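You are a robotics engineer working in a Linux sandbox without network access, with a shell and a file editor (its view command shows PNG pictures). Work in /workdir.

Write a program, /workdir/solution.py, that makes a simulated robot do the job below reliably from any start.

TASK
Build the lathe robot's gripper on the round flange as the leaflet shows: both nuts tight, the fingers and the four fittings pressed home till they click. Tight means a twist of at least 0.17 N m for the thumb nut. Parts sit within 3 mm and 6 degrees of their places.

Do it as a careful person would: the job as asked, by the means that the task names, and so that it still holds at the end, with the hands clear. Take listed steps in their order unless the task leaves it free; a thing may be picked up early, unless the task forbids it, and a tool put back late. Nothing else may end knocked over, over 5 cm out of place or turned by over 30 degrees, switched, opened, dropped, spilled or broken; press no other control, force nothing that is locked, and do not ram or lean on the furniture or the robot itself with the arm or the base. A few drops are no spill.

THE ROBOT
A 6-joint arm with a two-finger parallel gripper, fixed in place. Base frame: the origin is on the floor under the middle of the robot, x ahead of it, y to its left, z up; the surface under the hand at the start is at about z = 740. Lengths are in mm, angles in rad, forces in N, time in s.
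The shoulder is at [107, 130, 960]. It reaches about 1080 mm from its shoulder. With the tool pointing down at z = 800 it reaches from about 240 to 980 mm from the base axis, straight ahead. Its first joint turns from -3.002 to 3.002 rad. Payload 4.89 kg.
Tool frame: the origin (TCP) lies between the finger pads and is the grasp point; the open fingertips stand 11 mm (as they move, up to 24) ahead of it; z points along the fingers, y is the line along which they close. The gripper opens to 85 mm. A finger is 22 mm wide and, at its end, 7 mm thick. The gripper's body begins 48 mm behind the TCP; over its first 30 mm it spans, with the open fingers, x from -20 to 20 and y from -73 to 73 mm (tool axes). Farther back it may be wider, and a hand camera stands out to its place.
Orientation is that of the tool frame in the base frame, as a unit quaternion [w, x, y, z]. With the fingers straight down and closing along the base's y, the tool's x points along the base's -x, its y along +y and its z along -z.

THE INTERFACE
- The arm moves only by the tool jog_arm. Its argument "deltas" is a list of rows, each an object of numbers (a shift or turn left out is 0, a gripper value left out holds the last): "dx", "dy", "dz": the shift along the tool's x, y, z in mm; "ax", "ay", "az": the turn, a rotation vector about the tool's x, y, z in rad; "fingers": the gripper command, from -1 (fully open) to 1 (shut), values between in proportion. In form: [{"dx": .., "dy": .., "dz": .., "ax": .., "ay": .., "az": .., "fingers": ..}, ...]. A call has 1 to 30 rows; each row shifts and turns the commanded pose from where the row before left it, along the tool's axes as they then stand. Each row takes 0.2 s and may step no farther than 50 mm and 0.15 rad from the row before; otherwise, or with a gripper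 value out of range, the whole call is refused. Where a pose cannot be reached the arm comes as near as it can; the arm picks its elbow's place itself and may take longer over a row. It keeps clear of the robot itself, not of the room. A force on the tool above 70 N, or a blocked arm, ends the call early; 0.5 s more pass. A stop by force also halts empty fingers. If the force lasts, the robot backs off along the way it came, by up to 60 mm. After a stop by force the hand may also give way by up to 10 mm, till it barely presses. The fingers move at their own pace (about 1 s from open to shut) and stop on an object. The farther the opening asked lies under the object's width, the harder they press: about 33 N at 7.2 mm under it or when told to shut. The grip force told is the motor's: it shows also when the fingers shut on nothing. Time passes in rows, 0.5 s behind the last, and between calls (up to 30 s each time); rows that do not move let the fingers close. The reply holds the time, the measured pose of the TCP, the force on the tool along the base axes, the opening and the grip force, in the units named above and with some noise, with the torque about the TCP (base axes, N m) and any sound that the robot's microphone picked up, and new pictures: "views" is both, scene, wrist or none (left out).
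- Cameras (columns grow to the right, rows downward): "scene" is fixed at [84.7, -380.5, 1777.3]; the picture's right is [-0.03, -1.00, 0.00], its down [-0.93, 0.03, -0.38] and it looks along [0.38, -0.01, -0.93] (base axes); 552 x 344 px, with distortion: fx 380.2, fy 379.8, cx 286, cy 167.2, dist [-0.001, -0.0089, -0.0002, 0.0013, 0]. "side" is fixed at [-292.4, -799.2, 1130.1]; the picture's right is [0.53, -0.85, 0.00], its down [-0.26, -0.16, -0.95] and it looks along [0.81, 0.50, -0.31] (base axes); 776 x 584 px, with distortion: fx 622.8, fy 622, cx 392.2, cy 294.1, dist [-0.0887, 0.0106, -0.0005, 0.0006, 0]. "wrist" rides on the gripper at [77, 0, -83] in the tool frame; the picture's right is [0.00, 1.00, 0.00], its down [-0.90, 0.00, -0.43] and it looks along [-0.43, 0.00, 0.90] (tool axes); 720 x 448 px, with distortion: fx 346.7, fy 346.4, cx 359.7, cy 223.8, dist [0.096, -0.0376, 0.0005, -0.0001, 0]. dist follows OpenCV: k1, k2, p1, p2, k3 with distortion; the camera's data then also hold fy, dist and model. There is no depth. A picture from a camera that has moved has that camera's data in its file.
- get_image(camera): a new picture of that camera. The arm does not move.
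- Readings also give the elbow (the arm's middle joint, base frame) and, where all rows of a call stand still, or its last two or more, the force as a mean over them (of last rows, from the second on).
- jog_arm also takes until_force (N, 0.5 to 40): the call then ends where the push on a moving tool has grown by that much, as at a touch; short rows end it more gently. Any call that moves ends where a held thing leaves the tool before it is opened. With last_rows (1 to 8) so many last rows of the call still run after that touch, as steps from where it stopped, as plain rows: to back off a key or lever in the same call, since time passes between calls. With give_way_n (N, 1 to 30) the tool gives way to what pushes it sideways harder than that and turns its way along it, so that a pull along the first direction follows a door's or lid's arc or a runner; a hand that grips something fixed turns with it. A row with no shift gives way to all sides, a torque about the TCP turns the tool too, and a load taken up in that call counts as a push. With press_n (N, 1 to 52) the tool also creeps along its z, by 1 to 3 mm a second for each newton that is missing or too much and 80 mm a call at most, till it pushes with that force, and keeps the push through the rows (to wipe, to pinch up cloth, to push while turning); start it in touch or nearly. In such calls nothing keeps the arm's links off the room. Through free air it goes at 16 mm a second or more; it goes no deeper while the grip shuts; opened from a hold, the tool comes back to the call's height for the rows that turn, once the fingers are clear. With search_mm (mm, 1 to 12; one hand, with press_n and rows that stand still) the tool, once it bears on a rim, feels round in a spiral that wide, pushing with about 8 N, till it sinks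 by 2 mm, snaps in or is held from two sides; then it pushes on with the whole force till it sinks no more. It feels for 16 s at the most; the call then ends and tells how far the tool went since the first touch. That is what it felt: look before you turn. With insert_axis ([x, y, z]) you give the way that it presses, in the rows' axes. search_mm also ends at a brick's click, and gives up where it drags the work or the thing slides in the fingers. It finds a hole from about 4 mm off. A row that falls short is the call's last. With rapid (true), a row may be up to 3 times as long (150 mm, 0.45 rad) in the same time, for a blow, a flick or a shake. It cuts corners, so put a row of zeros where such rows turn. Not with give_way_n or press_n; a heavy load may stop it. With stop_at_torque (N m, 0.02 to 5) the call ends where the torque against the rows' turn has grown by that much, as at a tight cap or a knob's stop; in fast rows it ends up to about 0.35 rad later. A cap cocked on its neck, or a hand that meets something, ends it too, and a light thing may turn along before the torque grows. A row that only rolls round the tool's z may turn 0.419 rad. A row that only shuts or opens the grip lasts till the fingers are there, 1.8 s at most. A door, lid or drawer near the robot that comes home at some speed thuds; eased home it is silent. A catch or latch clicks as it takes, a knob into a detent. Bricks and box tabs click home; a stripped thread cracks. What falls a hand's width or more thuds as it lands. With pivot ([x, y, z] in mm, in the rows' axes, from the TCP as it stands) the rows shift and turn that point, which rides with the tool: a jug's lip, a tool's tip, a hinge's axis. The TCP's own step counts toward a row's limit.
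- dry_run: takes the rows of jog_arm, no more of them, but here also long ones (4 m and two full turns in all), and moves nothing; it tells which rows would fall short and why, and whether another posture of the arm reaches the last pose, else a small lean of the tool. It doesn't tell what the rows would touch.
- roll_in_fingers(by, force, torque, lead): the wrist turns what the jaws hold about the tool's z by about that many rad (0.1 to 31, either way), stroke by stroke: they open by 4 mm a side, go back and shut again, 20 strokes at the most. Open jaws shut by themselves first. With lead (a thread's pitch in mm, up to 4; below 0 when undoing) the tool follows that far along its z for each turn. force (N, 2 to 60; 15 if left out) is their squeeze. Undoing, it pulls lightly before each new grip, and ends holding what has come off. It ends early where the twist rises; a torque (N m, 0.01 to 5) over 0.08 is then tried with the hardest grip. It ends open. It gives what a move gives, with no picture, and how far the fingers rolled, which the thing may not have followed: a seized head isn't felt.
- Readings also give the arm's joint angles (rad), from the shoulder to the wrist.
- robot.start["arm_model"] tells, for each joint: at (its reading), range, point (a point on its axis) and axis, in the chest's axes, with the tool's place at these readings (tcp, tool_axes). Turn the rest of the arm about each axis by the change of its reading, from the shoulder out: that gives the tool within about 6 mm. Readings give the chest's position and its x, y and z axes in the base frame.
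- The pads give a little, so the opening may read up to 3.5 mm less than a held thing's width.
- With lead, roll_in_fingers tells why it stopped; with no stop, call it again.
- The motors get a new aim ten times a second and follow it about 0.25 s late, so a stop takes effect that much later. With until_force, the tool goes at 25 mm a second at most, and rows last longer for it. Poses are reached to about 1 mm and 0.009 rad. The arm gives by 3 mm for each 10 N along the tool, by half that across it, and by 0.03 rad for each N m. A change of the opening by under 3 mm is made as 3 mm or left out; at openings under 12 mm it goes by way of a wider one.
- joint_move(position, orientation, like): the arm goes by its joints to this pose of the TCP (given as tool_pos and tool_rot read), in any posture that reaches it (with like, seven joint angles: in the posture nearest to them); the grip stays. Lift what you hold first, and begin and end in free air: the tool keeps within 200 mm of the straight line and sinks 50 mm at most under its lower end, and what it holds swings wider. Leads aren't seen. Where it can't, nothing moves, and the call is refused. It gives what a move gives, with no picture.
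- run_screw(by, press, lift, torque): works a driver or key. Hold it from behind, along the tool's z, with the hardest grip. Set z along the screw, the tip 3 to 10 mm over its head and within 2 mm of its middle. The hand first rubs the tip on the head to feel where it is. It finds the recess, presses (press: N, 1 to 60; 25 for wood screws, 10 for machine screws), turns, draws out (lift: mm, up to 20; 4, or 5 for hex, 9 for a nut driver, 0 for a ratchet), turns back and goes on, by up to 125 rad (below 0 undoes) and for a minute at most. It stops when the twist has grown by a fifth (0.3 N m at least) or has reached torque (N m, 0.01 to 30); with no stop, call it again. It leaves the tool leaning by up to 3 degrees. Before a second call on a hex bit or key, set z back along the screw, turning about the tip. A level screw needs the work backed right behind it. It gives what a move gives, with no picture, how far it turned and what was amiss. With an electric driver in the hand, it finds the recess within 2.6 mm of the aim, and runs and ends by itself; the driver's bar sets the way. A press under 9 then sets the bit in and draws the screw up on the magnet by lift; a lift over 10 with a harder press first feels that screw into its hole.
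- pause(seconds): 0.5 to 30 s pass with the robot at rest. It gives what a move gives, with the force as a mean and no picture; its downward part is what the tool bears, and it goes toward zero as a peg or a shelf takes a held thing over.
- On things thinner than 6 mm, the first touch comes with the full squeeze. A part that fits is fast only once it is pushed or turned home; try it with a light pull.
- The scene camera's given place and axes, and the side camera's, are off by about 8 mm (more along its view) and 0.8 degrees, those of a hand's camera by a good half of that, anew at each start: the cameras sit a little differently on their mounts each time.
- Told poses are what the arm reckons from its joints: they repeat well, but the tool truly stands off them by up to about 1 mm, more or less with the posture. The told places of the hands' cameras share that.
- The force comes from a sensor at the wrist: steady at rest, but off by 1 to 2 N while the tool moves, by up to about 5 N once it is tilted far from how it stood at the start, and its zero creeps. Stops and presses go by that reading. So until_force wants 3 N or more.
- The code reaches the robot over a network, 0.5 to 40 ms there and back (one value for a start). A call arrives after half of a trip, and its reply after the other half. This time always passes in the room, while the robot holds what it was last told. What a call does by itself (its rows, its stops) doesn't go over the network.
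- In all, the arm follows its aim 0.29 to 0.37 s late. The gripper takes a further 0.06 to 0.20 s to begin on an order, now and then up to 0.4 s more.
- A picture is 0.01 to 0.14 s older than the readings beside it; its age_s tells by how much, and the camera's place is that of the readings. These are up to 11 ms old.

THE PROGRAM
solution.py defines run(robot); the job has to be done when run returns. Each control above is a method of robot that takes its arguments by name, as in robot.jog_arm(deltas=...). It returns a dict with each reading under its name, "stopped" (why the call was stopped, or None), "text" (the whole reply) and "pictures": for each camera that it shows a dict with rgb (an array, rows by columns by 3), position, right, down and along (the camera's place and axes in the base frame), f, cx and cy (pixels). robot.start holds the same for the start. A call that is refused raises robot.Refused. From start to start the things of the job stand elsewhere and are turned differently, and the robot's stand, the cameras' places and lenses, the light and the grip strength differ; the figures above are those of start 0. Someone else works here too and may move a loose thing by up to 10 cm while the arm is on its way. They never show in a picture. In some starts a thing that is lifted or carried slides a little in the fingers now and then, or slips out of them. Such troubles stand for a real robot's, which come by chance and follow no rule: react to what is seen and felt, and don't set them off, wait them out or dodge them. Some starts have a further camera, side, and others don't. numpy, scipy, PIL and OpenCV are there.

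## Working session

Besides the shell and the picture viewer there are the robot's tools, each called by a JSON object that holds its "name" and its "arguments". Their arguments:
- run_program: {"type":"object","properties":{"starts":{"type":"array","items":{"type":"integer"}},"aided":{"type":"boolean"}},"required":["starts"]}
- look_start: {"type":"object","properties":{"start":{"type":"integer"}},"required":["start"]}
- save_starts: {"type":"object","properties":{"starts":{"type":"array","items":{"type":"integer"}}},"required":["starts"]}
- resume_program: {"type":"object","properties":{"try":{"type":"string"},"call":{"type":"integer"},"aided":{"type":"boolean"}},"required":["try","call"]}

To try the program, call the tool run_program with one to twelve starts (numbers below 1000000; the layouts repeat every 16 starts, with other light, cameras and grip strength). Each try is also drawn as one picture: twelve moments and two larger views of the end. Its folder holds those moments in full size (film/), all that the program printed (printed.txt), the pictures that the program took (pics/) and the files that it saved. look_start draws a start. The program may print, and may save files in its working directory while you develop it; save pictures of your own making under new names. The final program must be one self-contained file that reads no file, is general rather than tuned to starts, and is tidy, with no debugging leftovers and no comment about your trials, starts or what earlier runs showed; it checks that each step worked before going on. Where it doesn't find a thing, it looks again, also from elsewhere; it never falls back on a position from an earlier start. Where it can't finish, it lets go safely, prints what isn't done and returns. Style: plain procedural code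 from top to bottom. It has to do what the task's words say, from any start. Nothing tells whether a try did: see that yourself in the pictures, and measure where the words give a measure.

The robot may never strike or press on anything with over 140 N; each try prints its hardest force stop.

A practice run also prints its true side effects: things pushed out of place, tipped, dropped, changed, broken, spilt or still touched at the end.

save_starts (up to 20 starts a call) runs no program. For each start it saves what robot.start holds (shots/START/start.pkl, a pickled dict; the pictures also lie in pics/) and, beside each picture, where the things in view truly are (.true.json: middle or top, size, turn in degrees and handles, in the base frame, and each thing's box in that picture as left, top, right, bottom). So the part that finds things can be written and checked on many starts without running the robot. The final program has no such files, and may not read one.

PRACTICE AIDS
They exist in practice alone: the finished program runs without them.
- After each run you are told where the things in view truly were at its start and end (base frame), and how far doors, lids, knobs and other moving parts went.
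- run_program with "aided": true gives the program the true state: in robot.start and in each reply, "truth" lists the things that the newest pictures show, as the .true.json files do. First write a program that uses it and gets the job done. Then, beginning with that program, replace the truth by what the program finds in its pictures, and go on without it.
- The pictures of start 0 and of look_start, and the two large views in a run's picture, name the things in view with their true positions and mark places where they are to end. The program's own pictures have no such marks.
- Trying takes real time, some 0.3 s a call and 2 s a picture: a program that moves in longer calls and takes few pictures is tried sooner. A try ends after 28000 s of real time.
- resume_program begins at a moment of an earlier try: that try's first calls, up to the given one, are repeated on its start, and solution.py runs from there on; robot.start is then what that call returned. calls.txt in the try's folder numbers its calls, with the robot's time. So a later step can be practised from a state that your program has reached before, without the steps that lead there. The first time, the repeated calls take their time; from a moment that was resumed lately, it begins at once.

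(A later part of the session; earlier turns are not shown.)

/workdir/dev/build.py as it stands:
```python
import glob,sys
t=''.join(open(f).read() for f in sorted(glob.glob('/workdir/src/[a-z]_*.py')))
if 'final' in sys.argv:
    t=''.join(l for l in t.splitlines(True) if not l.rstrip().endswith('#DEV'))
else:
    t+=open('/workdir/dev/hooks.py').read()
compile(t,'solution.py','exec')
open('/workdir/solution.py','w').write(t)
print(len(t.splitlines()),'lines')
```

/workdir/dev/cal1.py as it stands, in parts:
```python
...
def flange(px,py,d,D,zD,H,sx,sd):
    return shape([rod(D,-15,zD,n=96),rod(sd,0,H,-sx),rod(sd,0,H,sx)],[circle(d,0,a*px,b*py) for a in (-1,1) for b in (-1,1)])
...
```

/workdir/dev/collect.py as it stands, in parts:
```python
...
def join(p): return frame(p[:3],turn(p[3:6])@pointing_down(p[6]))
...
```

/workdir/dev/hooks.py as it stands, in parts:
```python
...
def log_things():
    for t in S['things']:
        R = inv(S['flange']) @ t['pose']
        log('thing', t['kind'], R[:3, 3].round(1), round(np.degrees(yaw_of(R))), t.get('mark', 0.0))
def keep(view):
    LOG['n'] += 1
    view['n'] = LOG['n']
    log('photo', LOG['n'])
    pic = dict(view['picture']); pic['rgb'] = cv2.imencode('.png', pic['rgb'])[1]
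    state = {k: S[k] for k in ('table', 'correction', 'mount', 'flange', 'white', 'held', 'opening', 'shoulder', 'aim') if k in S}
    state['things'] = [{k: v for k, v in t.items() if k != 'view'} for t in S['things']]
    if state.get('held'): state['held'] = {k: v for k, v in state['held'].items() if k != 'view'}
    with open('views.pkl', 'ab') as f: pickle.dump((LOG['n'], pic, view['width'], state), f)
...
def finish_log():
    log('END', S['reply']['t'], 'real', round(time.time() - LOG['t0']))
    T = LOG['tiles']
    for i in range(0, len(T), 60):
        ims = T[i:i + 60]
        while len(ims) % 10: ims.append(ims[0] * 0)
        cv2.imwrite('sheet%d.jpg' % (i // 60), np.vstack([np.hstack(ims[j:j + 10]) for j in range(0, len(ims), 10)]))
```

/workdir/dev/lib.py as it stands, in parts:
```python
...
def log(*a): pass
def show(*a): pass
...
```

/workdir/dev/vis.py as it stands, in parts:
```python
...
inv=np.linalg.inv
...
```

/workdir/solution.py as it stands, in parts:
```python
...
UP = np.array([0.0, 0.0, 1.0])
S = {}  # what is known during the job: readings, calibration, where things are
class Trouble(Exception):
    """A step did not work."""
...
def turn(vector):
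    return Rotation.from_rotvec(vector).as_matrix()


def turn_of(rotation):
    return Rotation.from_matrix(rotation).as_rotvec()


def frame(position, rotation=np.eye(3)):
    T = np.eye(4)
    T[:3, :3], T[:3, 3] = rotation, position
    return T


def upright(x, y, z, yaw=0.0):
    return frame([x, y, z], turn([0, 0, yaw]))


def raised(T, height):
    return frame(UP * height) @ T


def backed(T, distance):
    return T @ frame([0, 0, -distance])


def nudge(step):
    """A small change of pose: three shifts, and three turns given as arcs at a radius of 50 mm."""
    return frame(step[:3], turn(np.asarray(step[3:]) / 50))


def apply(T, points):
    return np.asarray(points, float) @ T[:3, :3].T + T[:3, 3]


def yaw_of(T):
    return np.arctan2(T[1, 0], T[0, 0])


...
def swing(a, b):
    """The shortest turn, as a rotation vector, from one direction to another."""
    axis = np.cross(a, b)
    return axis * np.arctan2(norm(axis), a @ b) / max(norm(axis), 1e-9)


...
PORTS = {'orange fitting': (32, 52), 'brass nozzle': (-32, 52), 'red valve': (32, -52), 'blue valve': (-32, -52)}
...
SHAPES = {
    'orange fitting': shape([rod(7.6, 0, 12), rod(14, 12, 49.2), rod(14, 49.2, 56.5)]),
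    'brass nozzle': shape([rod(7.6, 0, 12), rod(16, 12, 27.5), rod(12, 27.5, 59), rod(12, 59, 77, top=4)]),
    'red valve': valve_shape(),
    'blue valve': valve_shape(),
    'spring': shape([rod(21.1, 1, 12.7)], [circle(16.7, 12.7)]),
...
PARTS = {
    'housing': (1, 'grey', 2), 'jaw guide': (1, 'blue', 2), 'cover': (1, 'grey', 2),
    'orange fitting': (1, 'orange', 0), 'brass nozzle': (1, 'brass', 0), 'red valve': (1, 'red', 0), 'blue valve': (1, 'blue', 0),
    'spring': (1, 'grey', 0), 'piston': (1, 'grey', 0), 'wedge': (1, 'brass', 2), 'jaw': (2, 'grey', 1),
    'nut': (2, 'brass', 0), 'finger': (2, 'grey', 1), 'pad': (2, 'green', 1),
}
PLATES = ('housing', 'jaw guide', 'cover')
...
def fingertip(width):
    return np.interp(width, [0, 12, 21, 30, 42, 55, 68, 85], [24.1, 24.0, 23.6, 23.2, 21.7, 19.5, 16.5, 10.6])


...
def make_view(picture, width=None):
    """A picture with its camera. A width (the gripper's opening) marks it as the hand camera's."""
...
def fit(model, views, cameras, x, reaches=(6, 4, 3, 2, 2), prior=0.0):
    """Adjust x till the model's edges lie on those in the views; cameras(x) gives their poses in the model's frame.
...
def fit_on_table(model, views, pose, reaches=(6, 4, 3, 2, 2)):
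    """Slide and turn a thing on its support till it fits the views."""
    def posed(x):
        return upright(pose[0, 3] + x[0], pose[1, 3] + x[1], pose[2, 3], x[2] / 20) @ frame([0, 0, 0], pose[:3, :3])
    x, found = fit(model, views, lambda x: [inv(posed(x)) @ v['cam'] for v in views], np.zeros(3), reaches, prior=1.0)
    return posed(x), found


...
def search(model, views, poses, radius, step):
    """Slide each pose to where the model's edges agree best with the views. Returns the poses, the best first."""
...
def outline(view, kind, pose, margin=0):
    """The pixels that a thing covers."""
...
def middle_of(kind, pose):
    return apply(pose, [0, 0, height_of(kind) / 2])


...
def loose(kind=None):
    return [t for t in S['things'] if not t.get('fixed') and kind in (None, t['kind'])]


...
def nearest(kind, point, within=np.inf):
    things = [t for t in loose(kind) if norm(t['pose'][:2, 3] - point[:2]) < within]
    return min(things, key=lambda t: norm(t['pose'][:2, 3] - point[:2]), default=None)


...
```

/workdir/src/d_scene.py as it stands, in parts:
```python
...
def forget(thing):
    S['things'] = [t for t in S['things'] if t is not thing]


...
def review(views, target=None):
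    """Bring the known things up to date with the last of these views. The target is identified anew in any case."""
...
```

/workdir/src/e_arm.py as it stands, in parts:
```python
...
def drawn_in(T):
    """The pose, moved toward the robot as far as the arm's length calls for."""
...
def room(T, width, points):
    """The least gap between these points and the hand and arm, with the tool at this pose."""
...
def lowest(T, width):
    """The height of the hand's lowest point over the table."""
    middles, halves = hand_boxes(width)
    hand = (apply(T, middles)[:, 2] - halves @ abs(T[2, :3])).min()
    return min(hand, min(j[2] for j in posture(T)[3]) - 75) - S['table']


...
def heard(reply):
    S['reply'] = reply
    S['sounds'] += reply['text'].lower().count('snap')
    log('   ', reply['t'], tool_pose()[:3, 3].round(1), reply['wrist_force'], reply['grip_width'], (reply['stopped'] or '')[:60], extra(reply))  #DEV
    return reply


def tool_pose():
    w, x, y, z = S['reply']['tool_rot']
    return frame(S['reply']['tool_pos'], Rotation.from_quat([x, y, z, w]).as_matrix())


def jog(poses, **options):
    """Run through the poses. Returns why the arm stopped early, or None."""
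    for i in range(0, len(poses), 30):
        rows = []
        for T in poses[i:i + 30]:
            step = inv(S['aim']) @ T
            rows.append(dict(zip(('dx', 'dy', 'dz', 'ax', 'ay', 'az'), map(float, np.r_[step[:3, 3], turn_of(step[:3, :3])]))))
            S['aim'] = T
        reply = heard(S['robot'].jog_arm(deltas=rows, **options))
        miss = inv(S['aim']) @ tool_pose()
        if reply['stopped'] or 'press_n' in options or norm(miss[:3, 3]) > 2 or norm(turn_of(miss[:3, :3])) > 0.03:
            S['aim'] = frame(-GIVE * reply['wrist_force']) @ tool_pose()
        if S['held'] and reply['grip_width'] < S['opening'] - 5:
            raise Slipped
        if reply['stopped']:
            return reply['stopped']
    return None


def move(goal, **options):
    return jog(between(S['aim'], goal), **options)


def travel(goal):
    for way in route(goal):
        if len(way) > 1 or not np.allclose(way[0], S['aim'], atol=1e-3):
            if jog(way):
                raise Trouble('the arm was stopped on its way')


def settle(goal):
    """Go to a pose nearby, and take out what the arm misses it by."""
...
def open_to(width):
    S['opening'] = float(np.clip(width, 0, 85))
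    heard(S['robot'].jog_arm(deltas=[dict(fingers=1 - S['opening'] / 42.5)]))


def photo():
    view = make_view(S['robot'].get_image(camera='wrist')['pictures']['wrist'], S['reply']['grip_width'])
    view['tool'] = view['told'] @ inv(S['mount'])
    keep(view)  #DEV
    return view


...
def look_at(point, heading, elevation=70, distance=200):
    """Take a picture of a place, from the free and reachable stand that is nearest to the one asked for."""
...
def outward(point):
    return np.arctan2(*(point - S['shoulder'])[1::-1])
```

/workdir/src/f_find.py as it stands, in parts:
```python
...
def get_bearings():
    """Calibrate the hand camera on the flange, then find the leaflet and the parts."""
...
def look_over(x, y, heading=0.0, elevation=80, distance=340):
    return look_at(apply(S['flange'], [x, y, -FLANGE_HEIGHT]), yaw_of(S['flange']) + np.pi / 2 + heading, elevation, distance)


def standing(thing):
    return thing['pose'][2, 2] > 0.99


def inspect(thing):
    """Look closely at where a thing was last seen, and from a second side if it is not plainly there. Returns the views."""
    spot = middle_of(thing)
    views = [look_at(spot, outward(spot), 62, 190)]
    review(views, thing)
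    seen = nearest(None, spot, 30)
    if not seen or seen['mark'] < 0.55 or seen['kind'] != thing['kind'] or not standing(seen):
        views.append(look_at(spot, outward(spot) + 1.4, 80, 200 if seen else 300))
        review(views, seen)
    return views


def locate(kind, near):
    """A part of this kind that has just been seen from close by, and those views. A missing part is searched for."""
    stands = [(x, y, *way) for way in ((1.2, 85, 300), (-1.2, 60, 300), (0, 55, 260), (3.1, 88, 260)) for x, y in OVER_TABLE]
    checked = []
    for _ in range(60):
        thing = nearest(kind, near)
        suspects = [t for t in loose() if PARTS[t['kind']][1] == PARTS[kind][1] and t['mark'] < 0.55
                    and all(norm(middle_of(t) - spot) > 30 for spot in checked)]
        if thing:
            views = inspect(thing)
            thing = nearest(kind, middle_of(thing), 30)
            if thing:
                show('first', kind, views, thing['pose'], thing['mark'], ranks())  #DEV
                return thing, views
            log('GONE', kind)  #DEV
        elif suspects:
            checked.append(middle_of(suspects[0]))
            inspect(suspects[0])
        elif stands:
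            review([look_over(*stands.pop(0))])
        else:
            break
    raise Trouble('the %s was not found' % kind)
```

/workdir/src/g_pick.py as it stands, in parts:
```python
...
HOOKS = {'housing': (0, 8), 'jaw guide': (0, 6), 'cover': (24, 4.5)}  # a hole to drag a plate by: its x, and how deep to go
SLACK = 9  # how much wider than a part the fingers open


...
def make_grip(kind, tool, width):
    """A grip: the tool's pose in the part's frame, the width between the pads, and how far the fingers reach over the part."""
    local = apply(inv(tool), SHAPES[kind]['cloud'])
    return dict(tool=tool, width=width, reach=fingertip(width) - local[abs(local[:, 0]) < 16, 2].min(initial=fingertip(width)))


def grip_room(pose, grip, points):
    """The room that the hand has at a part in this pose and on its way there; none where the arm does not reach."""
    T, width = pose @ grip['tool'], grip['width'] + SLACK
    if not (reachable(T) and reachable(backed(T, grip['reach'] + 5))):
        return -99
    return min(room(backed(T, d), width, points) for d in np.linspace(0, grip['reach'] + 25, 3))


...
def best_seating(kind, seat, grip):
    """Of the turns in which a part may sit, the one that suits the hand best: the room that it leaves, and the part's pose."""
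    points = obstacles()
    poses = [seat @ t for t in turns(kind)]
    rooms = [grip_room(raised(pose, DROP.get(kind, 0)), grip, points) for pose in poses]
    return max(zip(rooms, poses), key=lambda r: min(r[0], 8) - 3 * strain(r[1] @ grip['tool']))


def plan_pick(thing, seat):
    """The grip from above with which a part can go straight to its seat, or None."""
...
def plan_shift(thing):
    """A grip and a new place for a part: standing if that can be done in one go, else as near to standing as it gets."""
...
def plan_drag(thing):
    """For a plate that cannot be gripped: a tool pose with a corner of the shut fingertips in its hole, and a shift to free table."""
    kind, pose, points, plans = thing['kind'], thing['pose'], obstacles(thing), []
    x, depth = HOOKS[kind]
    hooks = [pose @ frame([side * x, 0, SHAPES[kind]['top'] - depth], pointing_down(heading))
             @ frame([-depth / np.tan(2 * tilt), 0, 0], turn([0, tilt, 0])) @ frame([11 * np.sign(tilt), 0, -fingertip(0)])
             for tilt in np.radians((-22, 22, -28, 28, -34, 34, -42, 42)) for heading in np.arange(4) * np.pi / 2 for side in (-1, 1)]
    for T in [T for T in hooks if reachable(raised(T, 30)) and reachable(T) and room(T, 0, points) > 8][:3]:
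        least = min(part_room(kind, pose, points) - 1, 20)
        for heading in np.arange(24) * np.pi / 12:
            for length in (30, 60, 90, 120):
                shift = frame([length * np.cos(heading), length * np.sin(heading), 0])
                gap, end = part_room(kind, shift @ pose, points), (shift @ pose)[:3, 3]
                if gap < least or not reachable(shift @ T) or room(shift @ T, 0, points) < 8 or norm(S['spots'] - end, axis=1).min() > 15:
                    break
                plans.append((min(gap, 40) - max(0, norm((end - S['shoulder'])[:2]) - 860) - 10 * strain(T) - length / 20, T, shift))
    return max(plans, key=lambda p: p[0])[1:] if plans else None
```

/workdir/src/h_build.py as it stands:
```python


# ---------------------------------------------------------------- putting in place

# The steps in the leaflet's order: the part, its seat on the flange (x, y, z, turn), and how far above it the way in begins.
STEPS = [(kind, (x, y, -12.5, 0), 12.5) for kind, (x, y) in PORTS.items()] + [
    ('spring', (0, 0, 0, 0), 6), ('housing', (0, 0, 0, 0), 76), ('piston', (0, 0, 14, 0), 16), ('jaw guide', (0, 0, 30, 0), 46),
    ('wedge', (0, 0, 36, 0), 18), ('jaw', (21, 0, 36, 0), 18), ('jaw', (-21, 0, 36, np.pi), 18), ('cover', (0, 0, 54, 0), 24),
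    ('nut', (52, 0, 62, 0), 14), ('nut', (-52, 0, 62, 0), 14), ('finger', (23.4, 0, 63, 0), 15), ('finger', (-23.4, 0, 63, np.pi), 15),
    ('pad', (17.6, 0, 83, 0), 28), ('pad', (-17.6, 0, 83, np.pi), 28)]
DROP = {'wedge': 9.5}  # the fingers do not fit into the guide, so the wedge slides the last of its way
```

View /workdir/dev/o.png

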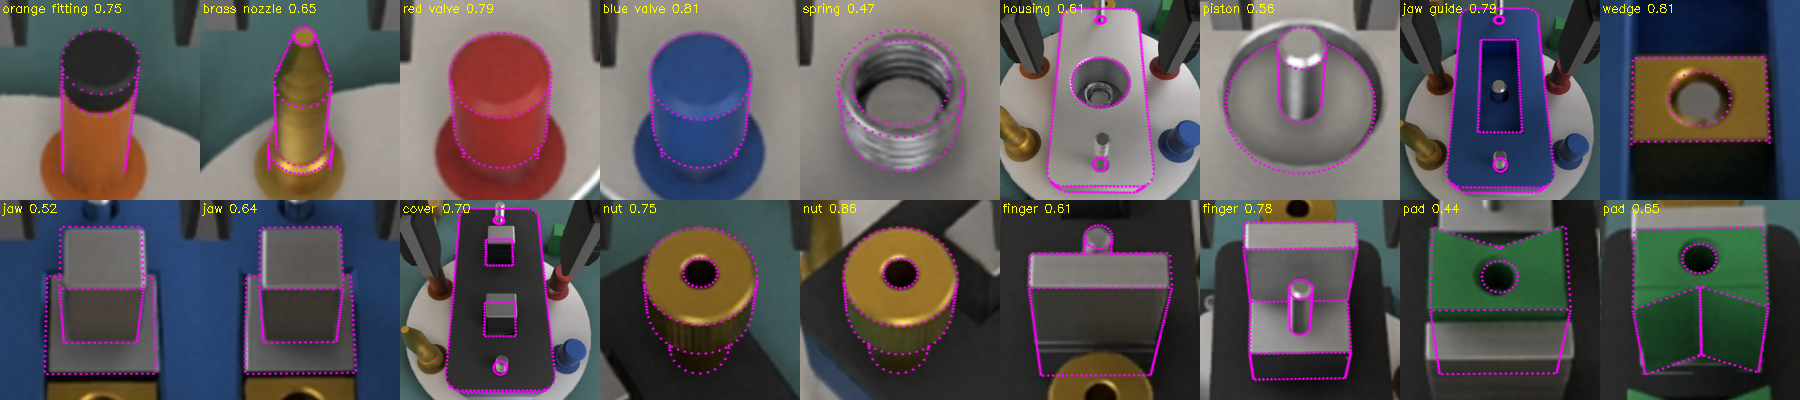

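```bash
cd /workdir && python - <<'E'
p='/workdir/src/g_pick.py'
t=open(p).read()
t=t.replace('''    """A grip: the tool's pose in the part's frame, the width between the pads, and how far the fingers reach over the part."""
    local = apply(inv(tool), SHAPES[kind]['cloud'])
    return dict(tool=tool, width=width, reach=fingertip(width) - local[abs(local[:, 0]) < 16, 2].min(initial=fingertip(width)))
''','''    """A grip: the tool's pose in the part's frame, the part's width, the opening to come with, and how far the fingers reach over it."""
    local = apply(inv(tool), SHAPES[kind]['cloud'])
    reach = fingertip(width) - local[abs(local[:, 0]) < 16, 2].min(initial=fingertip(width))
    return dict(tool=tool, width=width, opening=width + 9 if width else 0, reach=reach)
''')
t=t.replace("SLACK = 9  # how much wider than a part the fingers open\n","")
t=t.replace("""    T, width = pose @ grip['tool'], grip['width'] + SLACK
""","""    T = pose @ grip['tool']
""").replace("min(room(backed(T, d), width, points) for d in np.linspace(0, grip['reach'] + 25, 3))","min(room(backed(T, d), grip['opening'], points) for d in np.linspace(0, grip['reach'] + 25, 3))")
t=t.replace('''a tool pose with a corner of the shut fingertips in its hole, and a shift to free table."""''','''a hold with a corner of the shut fingertips in its hole, and a shift to free table."""''')
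t=t.replace("""- length / 20, T, shift))""","""- length / 20,
                              make_grip(kind, inv(pose) @ T, 0), shift))""")
t+='''

# ---------------------------------------------------------------- picking up and setting down

def reach_for(thing, grip, views):
    """Look at a part once more from just over it, then slide the fingers in. Returns the part, or None if it is not as it was."""
    kind = thing['kind']
    open_to(grip['opening'])
    travel(drawn_in(backed(thing['pose'] @ grip['tool'], grip['reach'] + 25)))
    view = photo()
    pose, found = fit_on_table(SHAPES[kind], [view], thing['pose'], (5, 3, 2, 2))
    review(views + [view], thing)
    thing = nearest(kind, middle_of(thing), 5)
    show('last', kind, [view], pose, found, ranks())  #DEV
    if thing and found > max(0.35, fit_on_table(SHAPES[kind], [view], thing['pose'], (3, 2))[1] - 0.06):
        thing['pose'] = pose
        if slide_in(pose @ grip['tool'], grip):
            return thing
    log('NOT AS IT WAS', kind)  #DEV
    return None


def slide_in(T, grip):
    """Bring the fingers to their place at a part. Returns whether they got there without meeting anything."""
    settle(backed(T, grip['reach'] + 4))
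    if move(T, until_force=7):
        move(drawn_in(backed(T, grip['reach'] + 25)))
        return False
    settle(T)
    return True


def grasp(thing, grip):
    """Shut the fingers and lift. Returns whether the part is in the hand."""
    open_to(0)
    S['opening'] = S['reply']['grip_width']
    if abs(S['opening'] - grip['width']) > 4:
        log('BAD WIDTH', S['opening'])  #DEV
        let_go(grip)
        return False
    forget(thing)
    miss = inv(tool_pose()) @ thing['pose'] @ grip['tool']
    squared = frame([miss[0, 3], np.median(S['off centre']), miss[2, 3]], turn([0, turn_of(miss[:3, :3])[1], 0]))
    S['held'] = dict(kind=thing['kind'], pose=squared @ inv(grip['tool']), grip=grip, source=thing['pose'])
    move(drawn_in(raised(S['aim'], 30)))
    return True


def let_go(grip):
    if norm(S['reply']['wrist_force']) > 4:
        move(tool_pose())
    S['held'] = None
    open_to(grip['opening'])
    move(drawn_in(backed(S['aim'], grip['reach'] + 20)))


def follow_held(view):
    """Bring the held part's pose up to date from a view: it may have slid down or swung between the pads."""
    held, tool, pads = S['held'], view['tool'], frame([0, 0, fingertip(S['opening']) - 6])
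    model = SHAPES[held['kind']]

    def slid(pose, x):
        return frame(-x[0] * UP) @ tool @ pads @ nudge([0, x[1], 0, 0, x[2], 0]) @ inv(tool @ pads) @ pose

    before = tool @ held['pose']
    guesses = [slid(before, (drop, 0, arc)) for drop in range(0, 17, 2) for arc in range(-21, 22, 3)]
    results = []
    for start, bonus in ((before, 0.04), (search(model, [view], guesses, 0, 1)[0], 0)):
        x, found = fit(model, [view], lambda x: [inv(slid(start, x)) @ view['cam']], np.zeros(3), prior=3.0)
        results.append((found + bonus, inv(tool) @ slid(start, x)))
    found, pose = max(results, key=lambda r: r[0])
    change = inv(pads) @ pose @ inv(held['pose']) @ pads
    show('hand', held['kind'], [view], tool @ pose, found, change[:3, 3].round(1), round(np.degrees(turn_of(change[:3, :3])[1]), 1))  #DEV
    if found > 0.5:
        S['off centre'].append((pose @ held['grip']['tool'])[1, 3])
    if found > 0.4 and (norm(change[::2, 3][:2]) > 1.1 or norm(turn_of(change[:3, :3])) > 0.022):
        held['pose'] = pose
    held['pose'] = frame([0, np.median(S['off centre'][1:] or [0]) - (held['pose'] @ held['grip']['tool'])[1, 3], 0]) @ held['pose']


def set_down(goal):
    """Stand the held part on the table, by touch."""
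    held = S['held']
    travel(drawn_in(raised(goal @ inv(held['pose']), 25)))
    follow_held(photo())
    T = goal @ inv(held['pose'])
    T = raised(T, max(-1.5, 1 - lowest(T, held['grip']['width'])))
    settle(raised(T, 7))
    jog([raised(T, h) for h in np.linspace(6, 0, 7)], until_force=3)
    log('set down at', (inv(goal) @ tool_pose() @ held['pose'])[:3, 3], np.degrees(turn_of((inv(goal) @ tool_pose() @ held['pose'])[:3, :3])))  #DEV
    let_go(held['grip'])
    S['things'].append(dict(kind=held['kind'], pose=goal, mark=1.0))


def shift(thing, views):
    """Move a part to where it is easier to take, standing it up if it lies. Returns whether there was a way to try."""
    plan = plan_shift(thing)
    if plan:
        grip, goal = plan
        log('SHIFT', thing['kind'], grip['width'], (inv(S['flange']) @ goal)[:3, 3], goal[2, 2], np.degrees(np.arccos(-0.9999 * np.array([(p @ grip['tool'])[2, 2] for p in (thing['pose'], goal)]))))  #DEV
        thing = reach_for(thing, grip, views)
        if thing and grasp(thing, grip):
            set_down(goal)
        return True
    plan = thing['kind'] in PLATES and plan_drag(thing)
    if plan:
        grip, way = plan
        log('DRAG', thing['kind'], way[:3, 3])  #DEV
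        thing = reach_for(thing, grip, views)
        if thing:
            move(way @ S['aim'], until_force=25)
            thing['pose'] = tool_pose() @ inv(grip['tool'])
            move(raised(tool_pose(), 30))
    return bool(plan)


def clear_round(thing):
    """Move the nearest loose neighbour of a part out of the way. Returns whether there was one to move."""
    spot = middle_of(thing)
    for other in sorted(loose(), key=lambda t: norm(middle_of(t) - spot)):
        if other is not thing and norm(middle_of(other) - spot) < 140 and plan_shift(other):
            views = inspect(other)
            other = nearest(other['kind'], middle_of(other), 30)
            return other is None or shift(other, views)
    return False


def fetch(kind, seat):
    """Get a part of this kind into the hand, held so that it can go to its seat."""
    for _ in range(12):
        thing, views = locate(kind, seat[:3, 3])
        grip = plan_pick(thing, seat)
        if grip:
            thing = reach_for(thing, grip, views)
            if thing and grasp(thing, grip):
                return
        elif not shift(thing, views) and not clear_round(thing):
            break
    raise Trouble('the %s could not be picked up' % kind)
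'''
t=t.replace("np.median(S['off centre']), miss[2, 3]]","np.median(S['off centre'] or [0]), miss[2, 3]]").replace("S['off centre'][1:] or [0]","S['off centre'] or [0]").replace("norm(change[::2, 3][:2])","norm(change[[0, 2], 3])")
open(p,'w').write(t)

p='/workdir/src/f_find.py'
t=open(p).read()
old=t[t.index("def inspect(thing):"):t.index("def locate(")]
new='''def look_round(kind, spot):
    """Look over the surroundings of a spot, from more sides while a part of this kind is missing."""
    views = []
    for heading in (0, 1.6, -1.6):
        if sum(t['kind'] == kind for t in S['things']) < PARTS[kind][0]:
            views.append(look_at(spot, outward(spot) + heading, 80, 290))
            review(views)


def inspect(thing):
    """Look closely at where a thing was last seen, and from a second side if it is not plainly there. Returns the views."""
    spot = middle_of(thing)
    views = [look_at(spot, outward(spot), 62, 190)]
    review(views, thing)
    seen = nearest(None, spot, 30)
    if not seen:
        look_round(thing['kind'], spot)
    elif seen['mark'] < 0.55 or seen['kind'] != thing['kind'] or not standing(seen):
        views.append(look_at(spot, outward(spot) + 1.4, 78, 200))
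        review(views, seen)
    return views


'''
t=t.replace(old,new)
open(p,'w').write(t)

p='/workdir/src/e_arm.py'
t=open(p).read()
t=t.replace("""        if S['held'] and reply['grip_width'] < S['opening'] - 5:
""","""        if S['held'] and (reply['grip_width'] < S['opening'] - 5 or 'left the tool' in (reply['stopped'] or '')):
""")
t=t.replace("S['sounds'] += reply['text'].lower().count('snap')","S['clicks'] += reply['text'].count('heard: snap')")
open(p,'w').write(t)
E
cat >> src/h_build.py <<'E'
DOWN = {'wedge': 11, 'nut': 8, 'finger': 5}  # how high over its seat a part may stop and yet be in; 2.5 for the others
SUNK = {'piston': 9, 'wedge': 15, 'jaw': 16.5, **dict.fromkeys(PORTS, 12.6)}  # how much of a seated part is out of sight
CLICKING = (*PORTS, 'finger')
TWIST = 0.25  # N m


def built():
    return [t for t in S['things'] if t.get('built')]


def foot_over(seat):
    return (tool_pose() @ S['held']['pose'])[2, 3] - seat[2, 3]


def press(force, **options):
    jog([S['aim']] * 10, press_n=force, insert_axis=list(map(float, -S['aim'][2, :3])), **options)


def line_up(seat, depth):
    """Hold the part over its seat and look at both. Returns the seat as the hand camera sees it from there."""
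    held = S['held']
    travel(raised(seat @ inv(held['pose']), depth + 25))
    view = photo()
    follow_held(view)
    for thing in built() + [dict(kind=held['kind'], pose=view['tool'] @ held['pose'])]:
        view['clear'][outline(view, thing['kind'], thing['pose'], 3)] = 0
    x, found = fit(SHAPES['flange'], [view], lambda x: [inv(frame([*x, 0]) @ S['flange']) @ view['cam']], np.zeros(2), (4, 3, 2, 2), 3.0)
    log('  # flange', x, found)  #DEV
    return frame([*x, 0]) @ seat if found > 0.3 and norm(x) < 2.5 else seat


def lower(kind, seat, depth, width):
    """Lower the held part into its seat, feeling round where it catches. Returns whether it went in."""
    T, down = seat @ inv(S['held']['pose']), DOWN.get(kind, 2.5)
    settle(raised(T, depth + 3))
    move(raised(T, DROP.get(kind, -1.5)), until_force=6)
    log('foot', foot_over(seat), (inv(seat) @ tool_pose() @ S['held']['pose'])[:2, 3])  #DEV
    for _ in range(2):
        if foot_over(seat) > down:
            press(10, search_mm=width)
            log('searched', foot_over(seat), (inv(seat) @ tool_pose() @ S['held']['pose'])[:2, 3])  #DEV
    return foot_over(seat) < down + (3.5 if kind == 'nut' else 1.2)


def click_home(clicks):
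    """Press the held part till it clicks; where nothing is heard, a light pull tells whether it is fast."""
    for force in (28, 40):
        press(force)
        if S['clicks'] > clicks:
            return True
    move(tool_pose())
    fast = move(raised(S['aim'], 6), until_force=4)
    log('NO CLICK; fast', fast)  #DEV
    if fast:
        press(28)
    return bool(fast)


def roll(angle, **options):
    S['held'] = None
    reply = heard(S['robot'].roll_in_fingers(by=angle, force=15, lead=float(np.sign(angle)), **options))
    S['aim'], S['opening'] = tool_pose(), reply['grip_width']
    return reply['stopped'] or ''


def tighten(seat, grip):
    """Run a nut down its stud till it takes the twist. Returns whether it did."""
    T = raised(seat @ grip['tool'], min(foot_over(seat), 6) if S['held'] else 0)
    if norm(swing(T[:3, 2], S['aim'][:3, 2])) > 0.03:
        S['held'] = None
        open_to(grip['opening'])
        settle(T)
    return any('rose to the torque' in roll(31, torque=TWIST) for _ in range(6))


def put(kind, seat, depth):
    """Bring the held part home and let go of it."""
    grip = S['held']['grip']
    for width in (3, 4, 6):
        seen, clicks = line_up(seat, depth), S['clicks']
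        if lower(kind, seen, depth, width) and (kind not in CLICKING or click_home(clicks)):
            if kind == 'nut' and not tighten(seen, grip):
                let_go(grip)
                raise Trouble('a nut did not become tight')
            let_go(grip)
            return
        log('RETRY', kind)  #DEV
        move(raised(tool_pose(), depth + 10 - foot_over(seat)))
    raise Trouble('the %s did not go into its place' % kind)


def part_over(kind, seat):
    """The pose of the part that is seen in or over a seat, or None. A second view is taken unless it is plainly home."""
    model = dict(SHAPES[kind], edges=SHAPES[kind]['edges'][SHAPES[kind]['edges'][:, 2] >= SUNK.get(kind, 0)])
    views = [photo()]
    for second in (False, True):
        if second:
            views.append(look_at(apply(seat, [0, 0, model['top']]), yaw_of(S['flange']) + np.pi / 2, 60, 170))
        start = search(model, views, [raised(seat, h) for h in range(-2, 80)], 1, 1)[0]
        x, found = fit(model, views, lambda x: [inv(frame(x * [0.3, 0.3, 1]) @ start) @ v['cam'] for v in views],
                       np.zeros(3), (4, 3, 2, 2), 20.0)
        pose = frame(x * [0.3, 0.3, 1]) @ start
        show('done', kind, views, pose, found, (pose - seat)[2, 3].round(1))  #DEV
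        if found > 0.4 and (second or (pose - seat)[2, 3] < 3):
            return pose
    return None


def build_in(kind, seat, depth):
    """One step of the leaflet: fetch a part, bring it home, and see that it is there."""
    for _ in range(6):
        fastened = False
        try:
            if not S['held']:
                fetch(kind, seat)
            grip = S['held']['grip']
            seat = best_seating(kind, seat, grip)[1]
            put(kind, seat, depth)
            fastened = True
        except Slipped:
            held, spot = S['held'], (tool_pose() @ S['held']['pose'])[:3, 3]
            log('SLIPPED', held['kind'], apply(inv(S['flange']), spot), (inv(S['flange']) @ held['source'])[:3, 3])  #DEV
            grip = held['grip']
            let_go(grip)
            if norm((spot - seat[:3, 3])[:2]) > 15:
                look_round(held['kind'], np.r_[spot[:2], S['table']])
                log_things()  #DEV
                continue
        pose = seat if fastened and kind in CLICKING else part_over(kind, seat)
        if pose is None:
            look_round(kind, seat[:3, 3])
        elif (pose - seat)[2, 3] < 3.5 and (fastened or kind not in (*CLICKING, 'nut')):
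            S['things'].append(dict(kind=kind, pose=seat, fixed=True, built=True, grip=grip))
            return
        else:
            log('TAKE AGAIN', kind)  #DEV
            take_out(dict(kind=kind, pose=pose), grip, fastened)
    raise Trouble('the %s is not in its place' % kind)


def return_to(thing, grip):
    """Bring the open fingers round a part on the flange. Returns whether they got there."""
    open_to(grip['opening'])
    travel(backed(thing['pose'] @ grip['tool'], grip['reach'] + 20))
    return slide_in(thing['pose'] @ grip['tool'], grip)


def take_out(thing, grip, fastened):
    """Take a part again that stands too high over its seat; a nut is undone first."""
    if return_to(thing, grip):
        if fastened and thing['kind'] == 'nut':
            roll(-19)
            thing['pose'] = tool_pose() @ inv(grip['tool'])
        grasp(thing, grip)


def try_nut(nut):
    """Tightening the second nut may have eased the first."""
    if not (return_to(nut, nut['grip']) and tighten(nut['pose'], nut['grip'])):
        raise Trouble('a nut did not become tight')
    let_go(nut['grip'])


def stand_clear():
    """Put down what is in the hand, where it came from, and take the hand away from the work."""
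    try:
        if S['held']:
            set_down(S['held']['source'])
    except Slipped:
        S['held'] = None
    if 'spots' in S:
        look_over(0, 0, elevation=65, distance=400)


def run(robot):
    chest = np.array(robot.start['chest position'], float)
    S.update({'robot': robot, 'reply': robot.start, 'table': 740.0, 'correction': np.eye(4), 'held': None, 'things': [], 'clicks': 0,
              'off centre': [], 'opening': robot.start['grip_width'], 'shoulder': chest + robot.start['arm_model']['point'][0]})
    S['aim'] = tool_pose()
    S['mount'] = inv(S['aim']) @ make_view(robot.start['pictures']['wrist'])['told']
    try:
        get_bearings()
        for kind, place, depth in STEPS:
            log('STEP', kind)  #DEV
            build_in(kind, S['flange'] @ upright(*place), depth)
            if [t['kind'] for t in built()[-2:]] == ['nut', 'nut']:
                try_nut(built()[-2])
        print('The gripper is built.')
    except (Trouble, robot.Refused) as trouble:
        log('TROUBLE', trouble)  #DEV
        print('Not done: %s. Still to fit: %s.' % (trouble, ', '.join(step[0] for step in STEPS[len(built()):])))
    except Exception:  #DEV
        import traceback; log(traceback.format_exc()); print('CRASH')  #DEV
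    try:
        stand_clear()
    except (Trouble, robot.Refused) as trouble:
        print('The hand could not be taken clear: %s.' % trouble)
    finish_log()  #DEV
E
cat >> dev/hooks.py <<'E'
def ranks():
    r = S.pop('ranks', [[]])
    return [' '.join('%s/%.1f/%d:%.2f' % (t['kind'][:6], t['pose'][2, 2], np.degrees(yaw_of(t['pose'])), t['mark']) for t in x) for x in r[-3:]]
E
python - <<'E'
p='/workdir/dev/hooks.py'
t=open(p).read()
t=t.replace("'opening', 'shoulder', 'aim')","'opening', 'shoulder', 'aim', 'spots', 'off centre')")
t=t.replace("round(np.degrees(yaw_of(R))), t.get('mark', 0.0))","round(np.degrees(yaw_of(R))), R[2, 2].round(1), t.get('mark', 0.0))")
open(p,'w').write(t)
E
echo "def ranks(): return ''" >> dev/lib.py
python dev/build.py; python -m pyflakes solution.py 2>/dev/null | head; grep -n "heard" runs/012_start0/log.txt | cut -c1-140
```

```text
1538 lines
89:    89.9 [ 501.5 -405.   812.9] [-4.4, 5.0, 26.3] 14.0  heard: snap
128:    121.3 [ 546.8 -360.5  815.8] [-1.8, 1.7, 25.8] 11.6  heard: snap
169:    167.2 [ 426.8 -331.2  809.4] [0.7, 6.0, 27.2] 15.6  heard: snap
207:    196.7 [ 472.9 -286.5  809.3] [-4.3, 5.0, 26.8] 16.0  heard: snap
599:    823.8 [ 470.3 -363.3  868. ] [-3.7, 6.1, 28.4] 28.0  heard: snap
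637:    860.9 [ 504.  -330.   869.8] [-4.8, 3.6, 28.2] 28.0  heard: snap
```

```bash
cd /workdir && python - <<'E'
p='/workdir/src/g_pick.py'
t=open(p).read()
t=t.replace("""    if norm(S['reply']['wrist_force']) > 4:
        move(tool_pose())
    S['held'] = None
""","""    S['held'] = None
    if norm(S['reply']['wrist_force']) > 4:
        move(tool_pose())
""")
open(p,'w').write(t)
p='/workdir/src/e_arm.py'
t=open(p).read()
t=t.replace("S['clicks'] += reply['text'].count('heard: snap')","S['clicks'] += any(line.startswith('heard') and 'snap' in line for line in reply['text'].splitlines())")
open(p,'w').write(t)
E
python dev/build.py; grep -n -B1 -A1 "heard" runs/012_start0/calls.txt | head -5
```

```text
1538 lines
```

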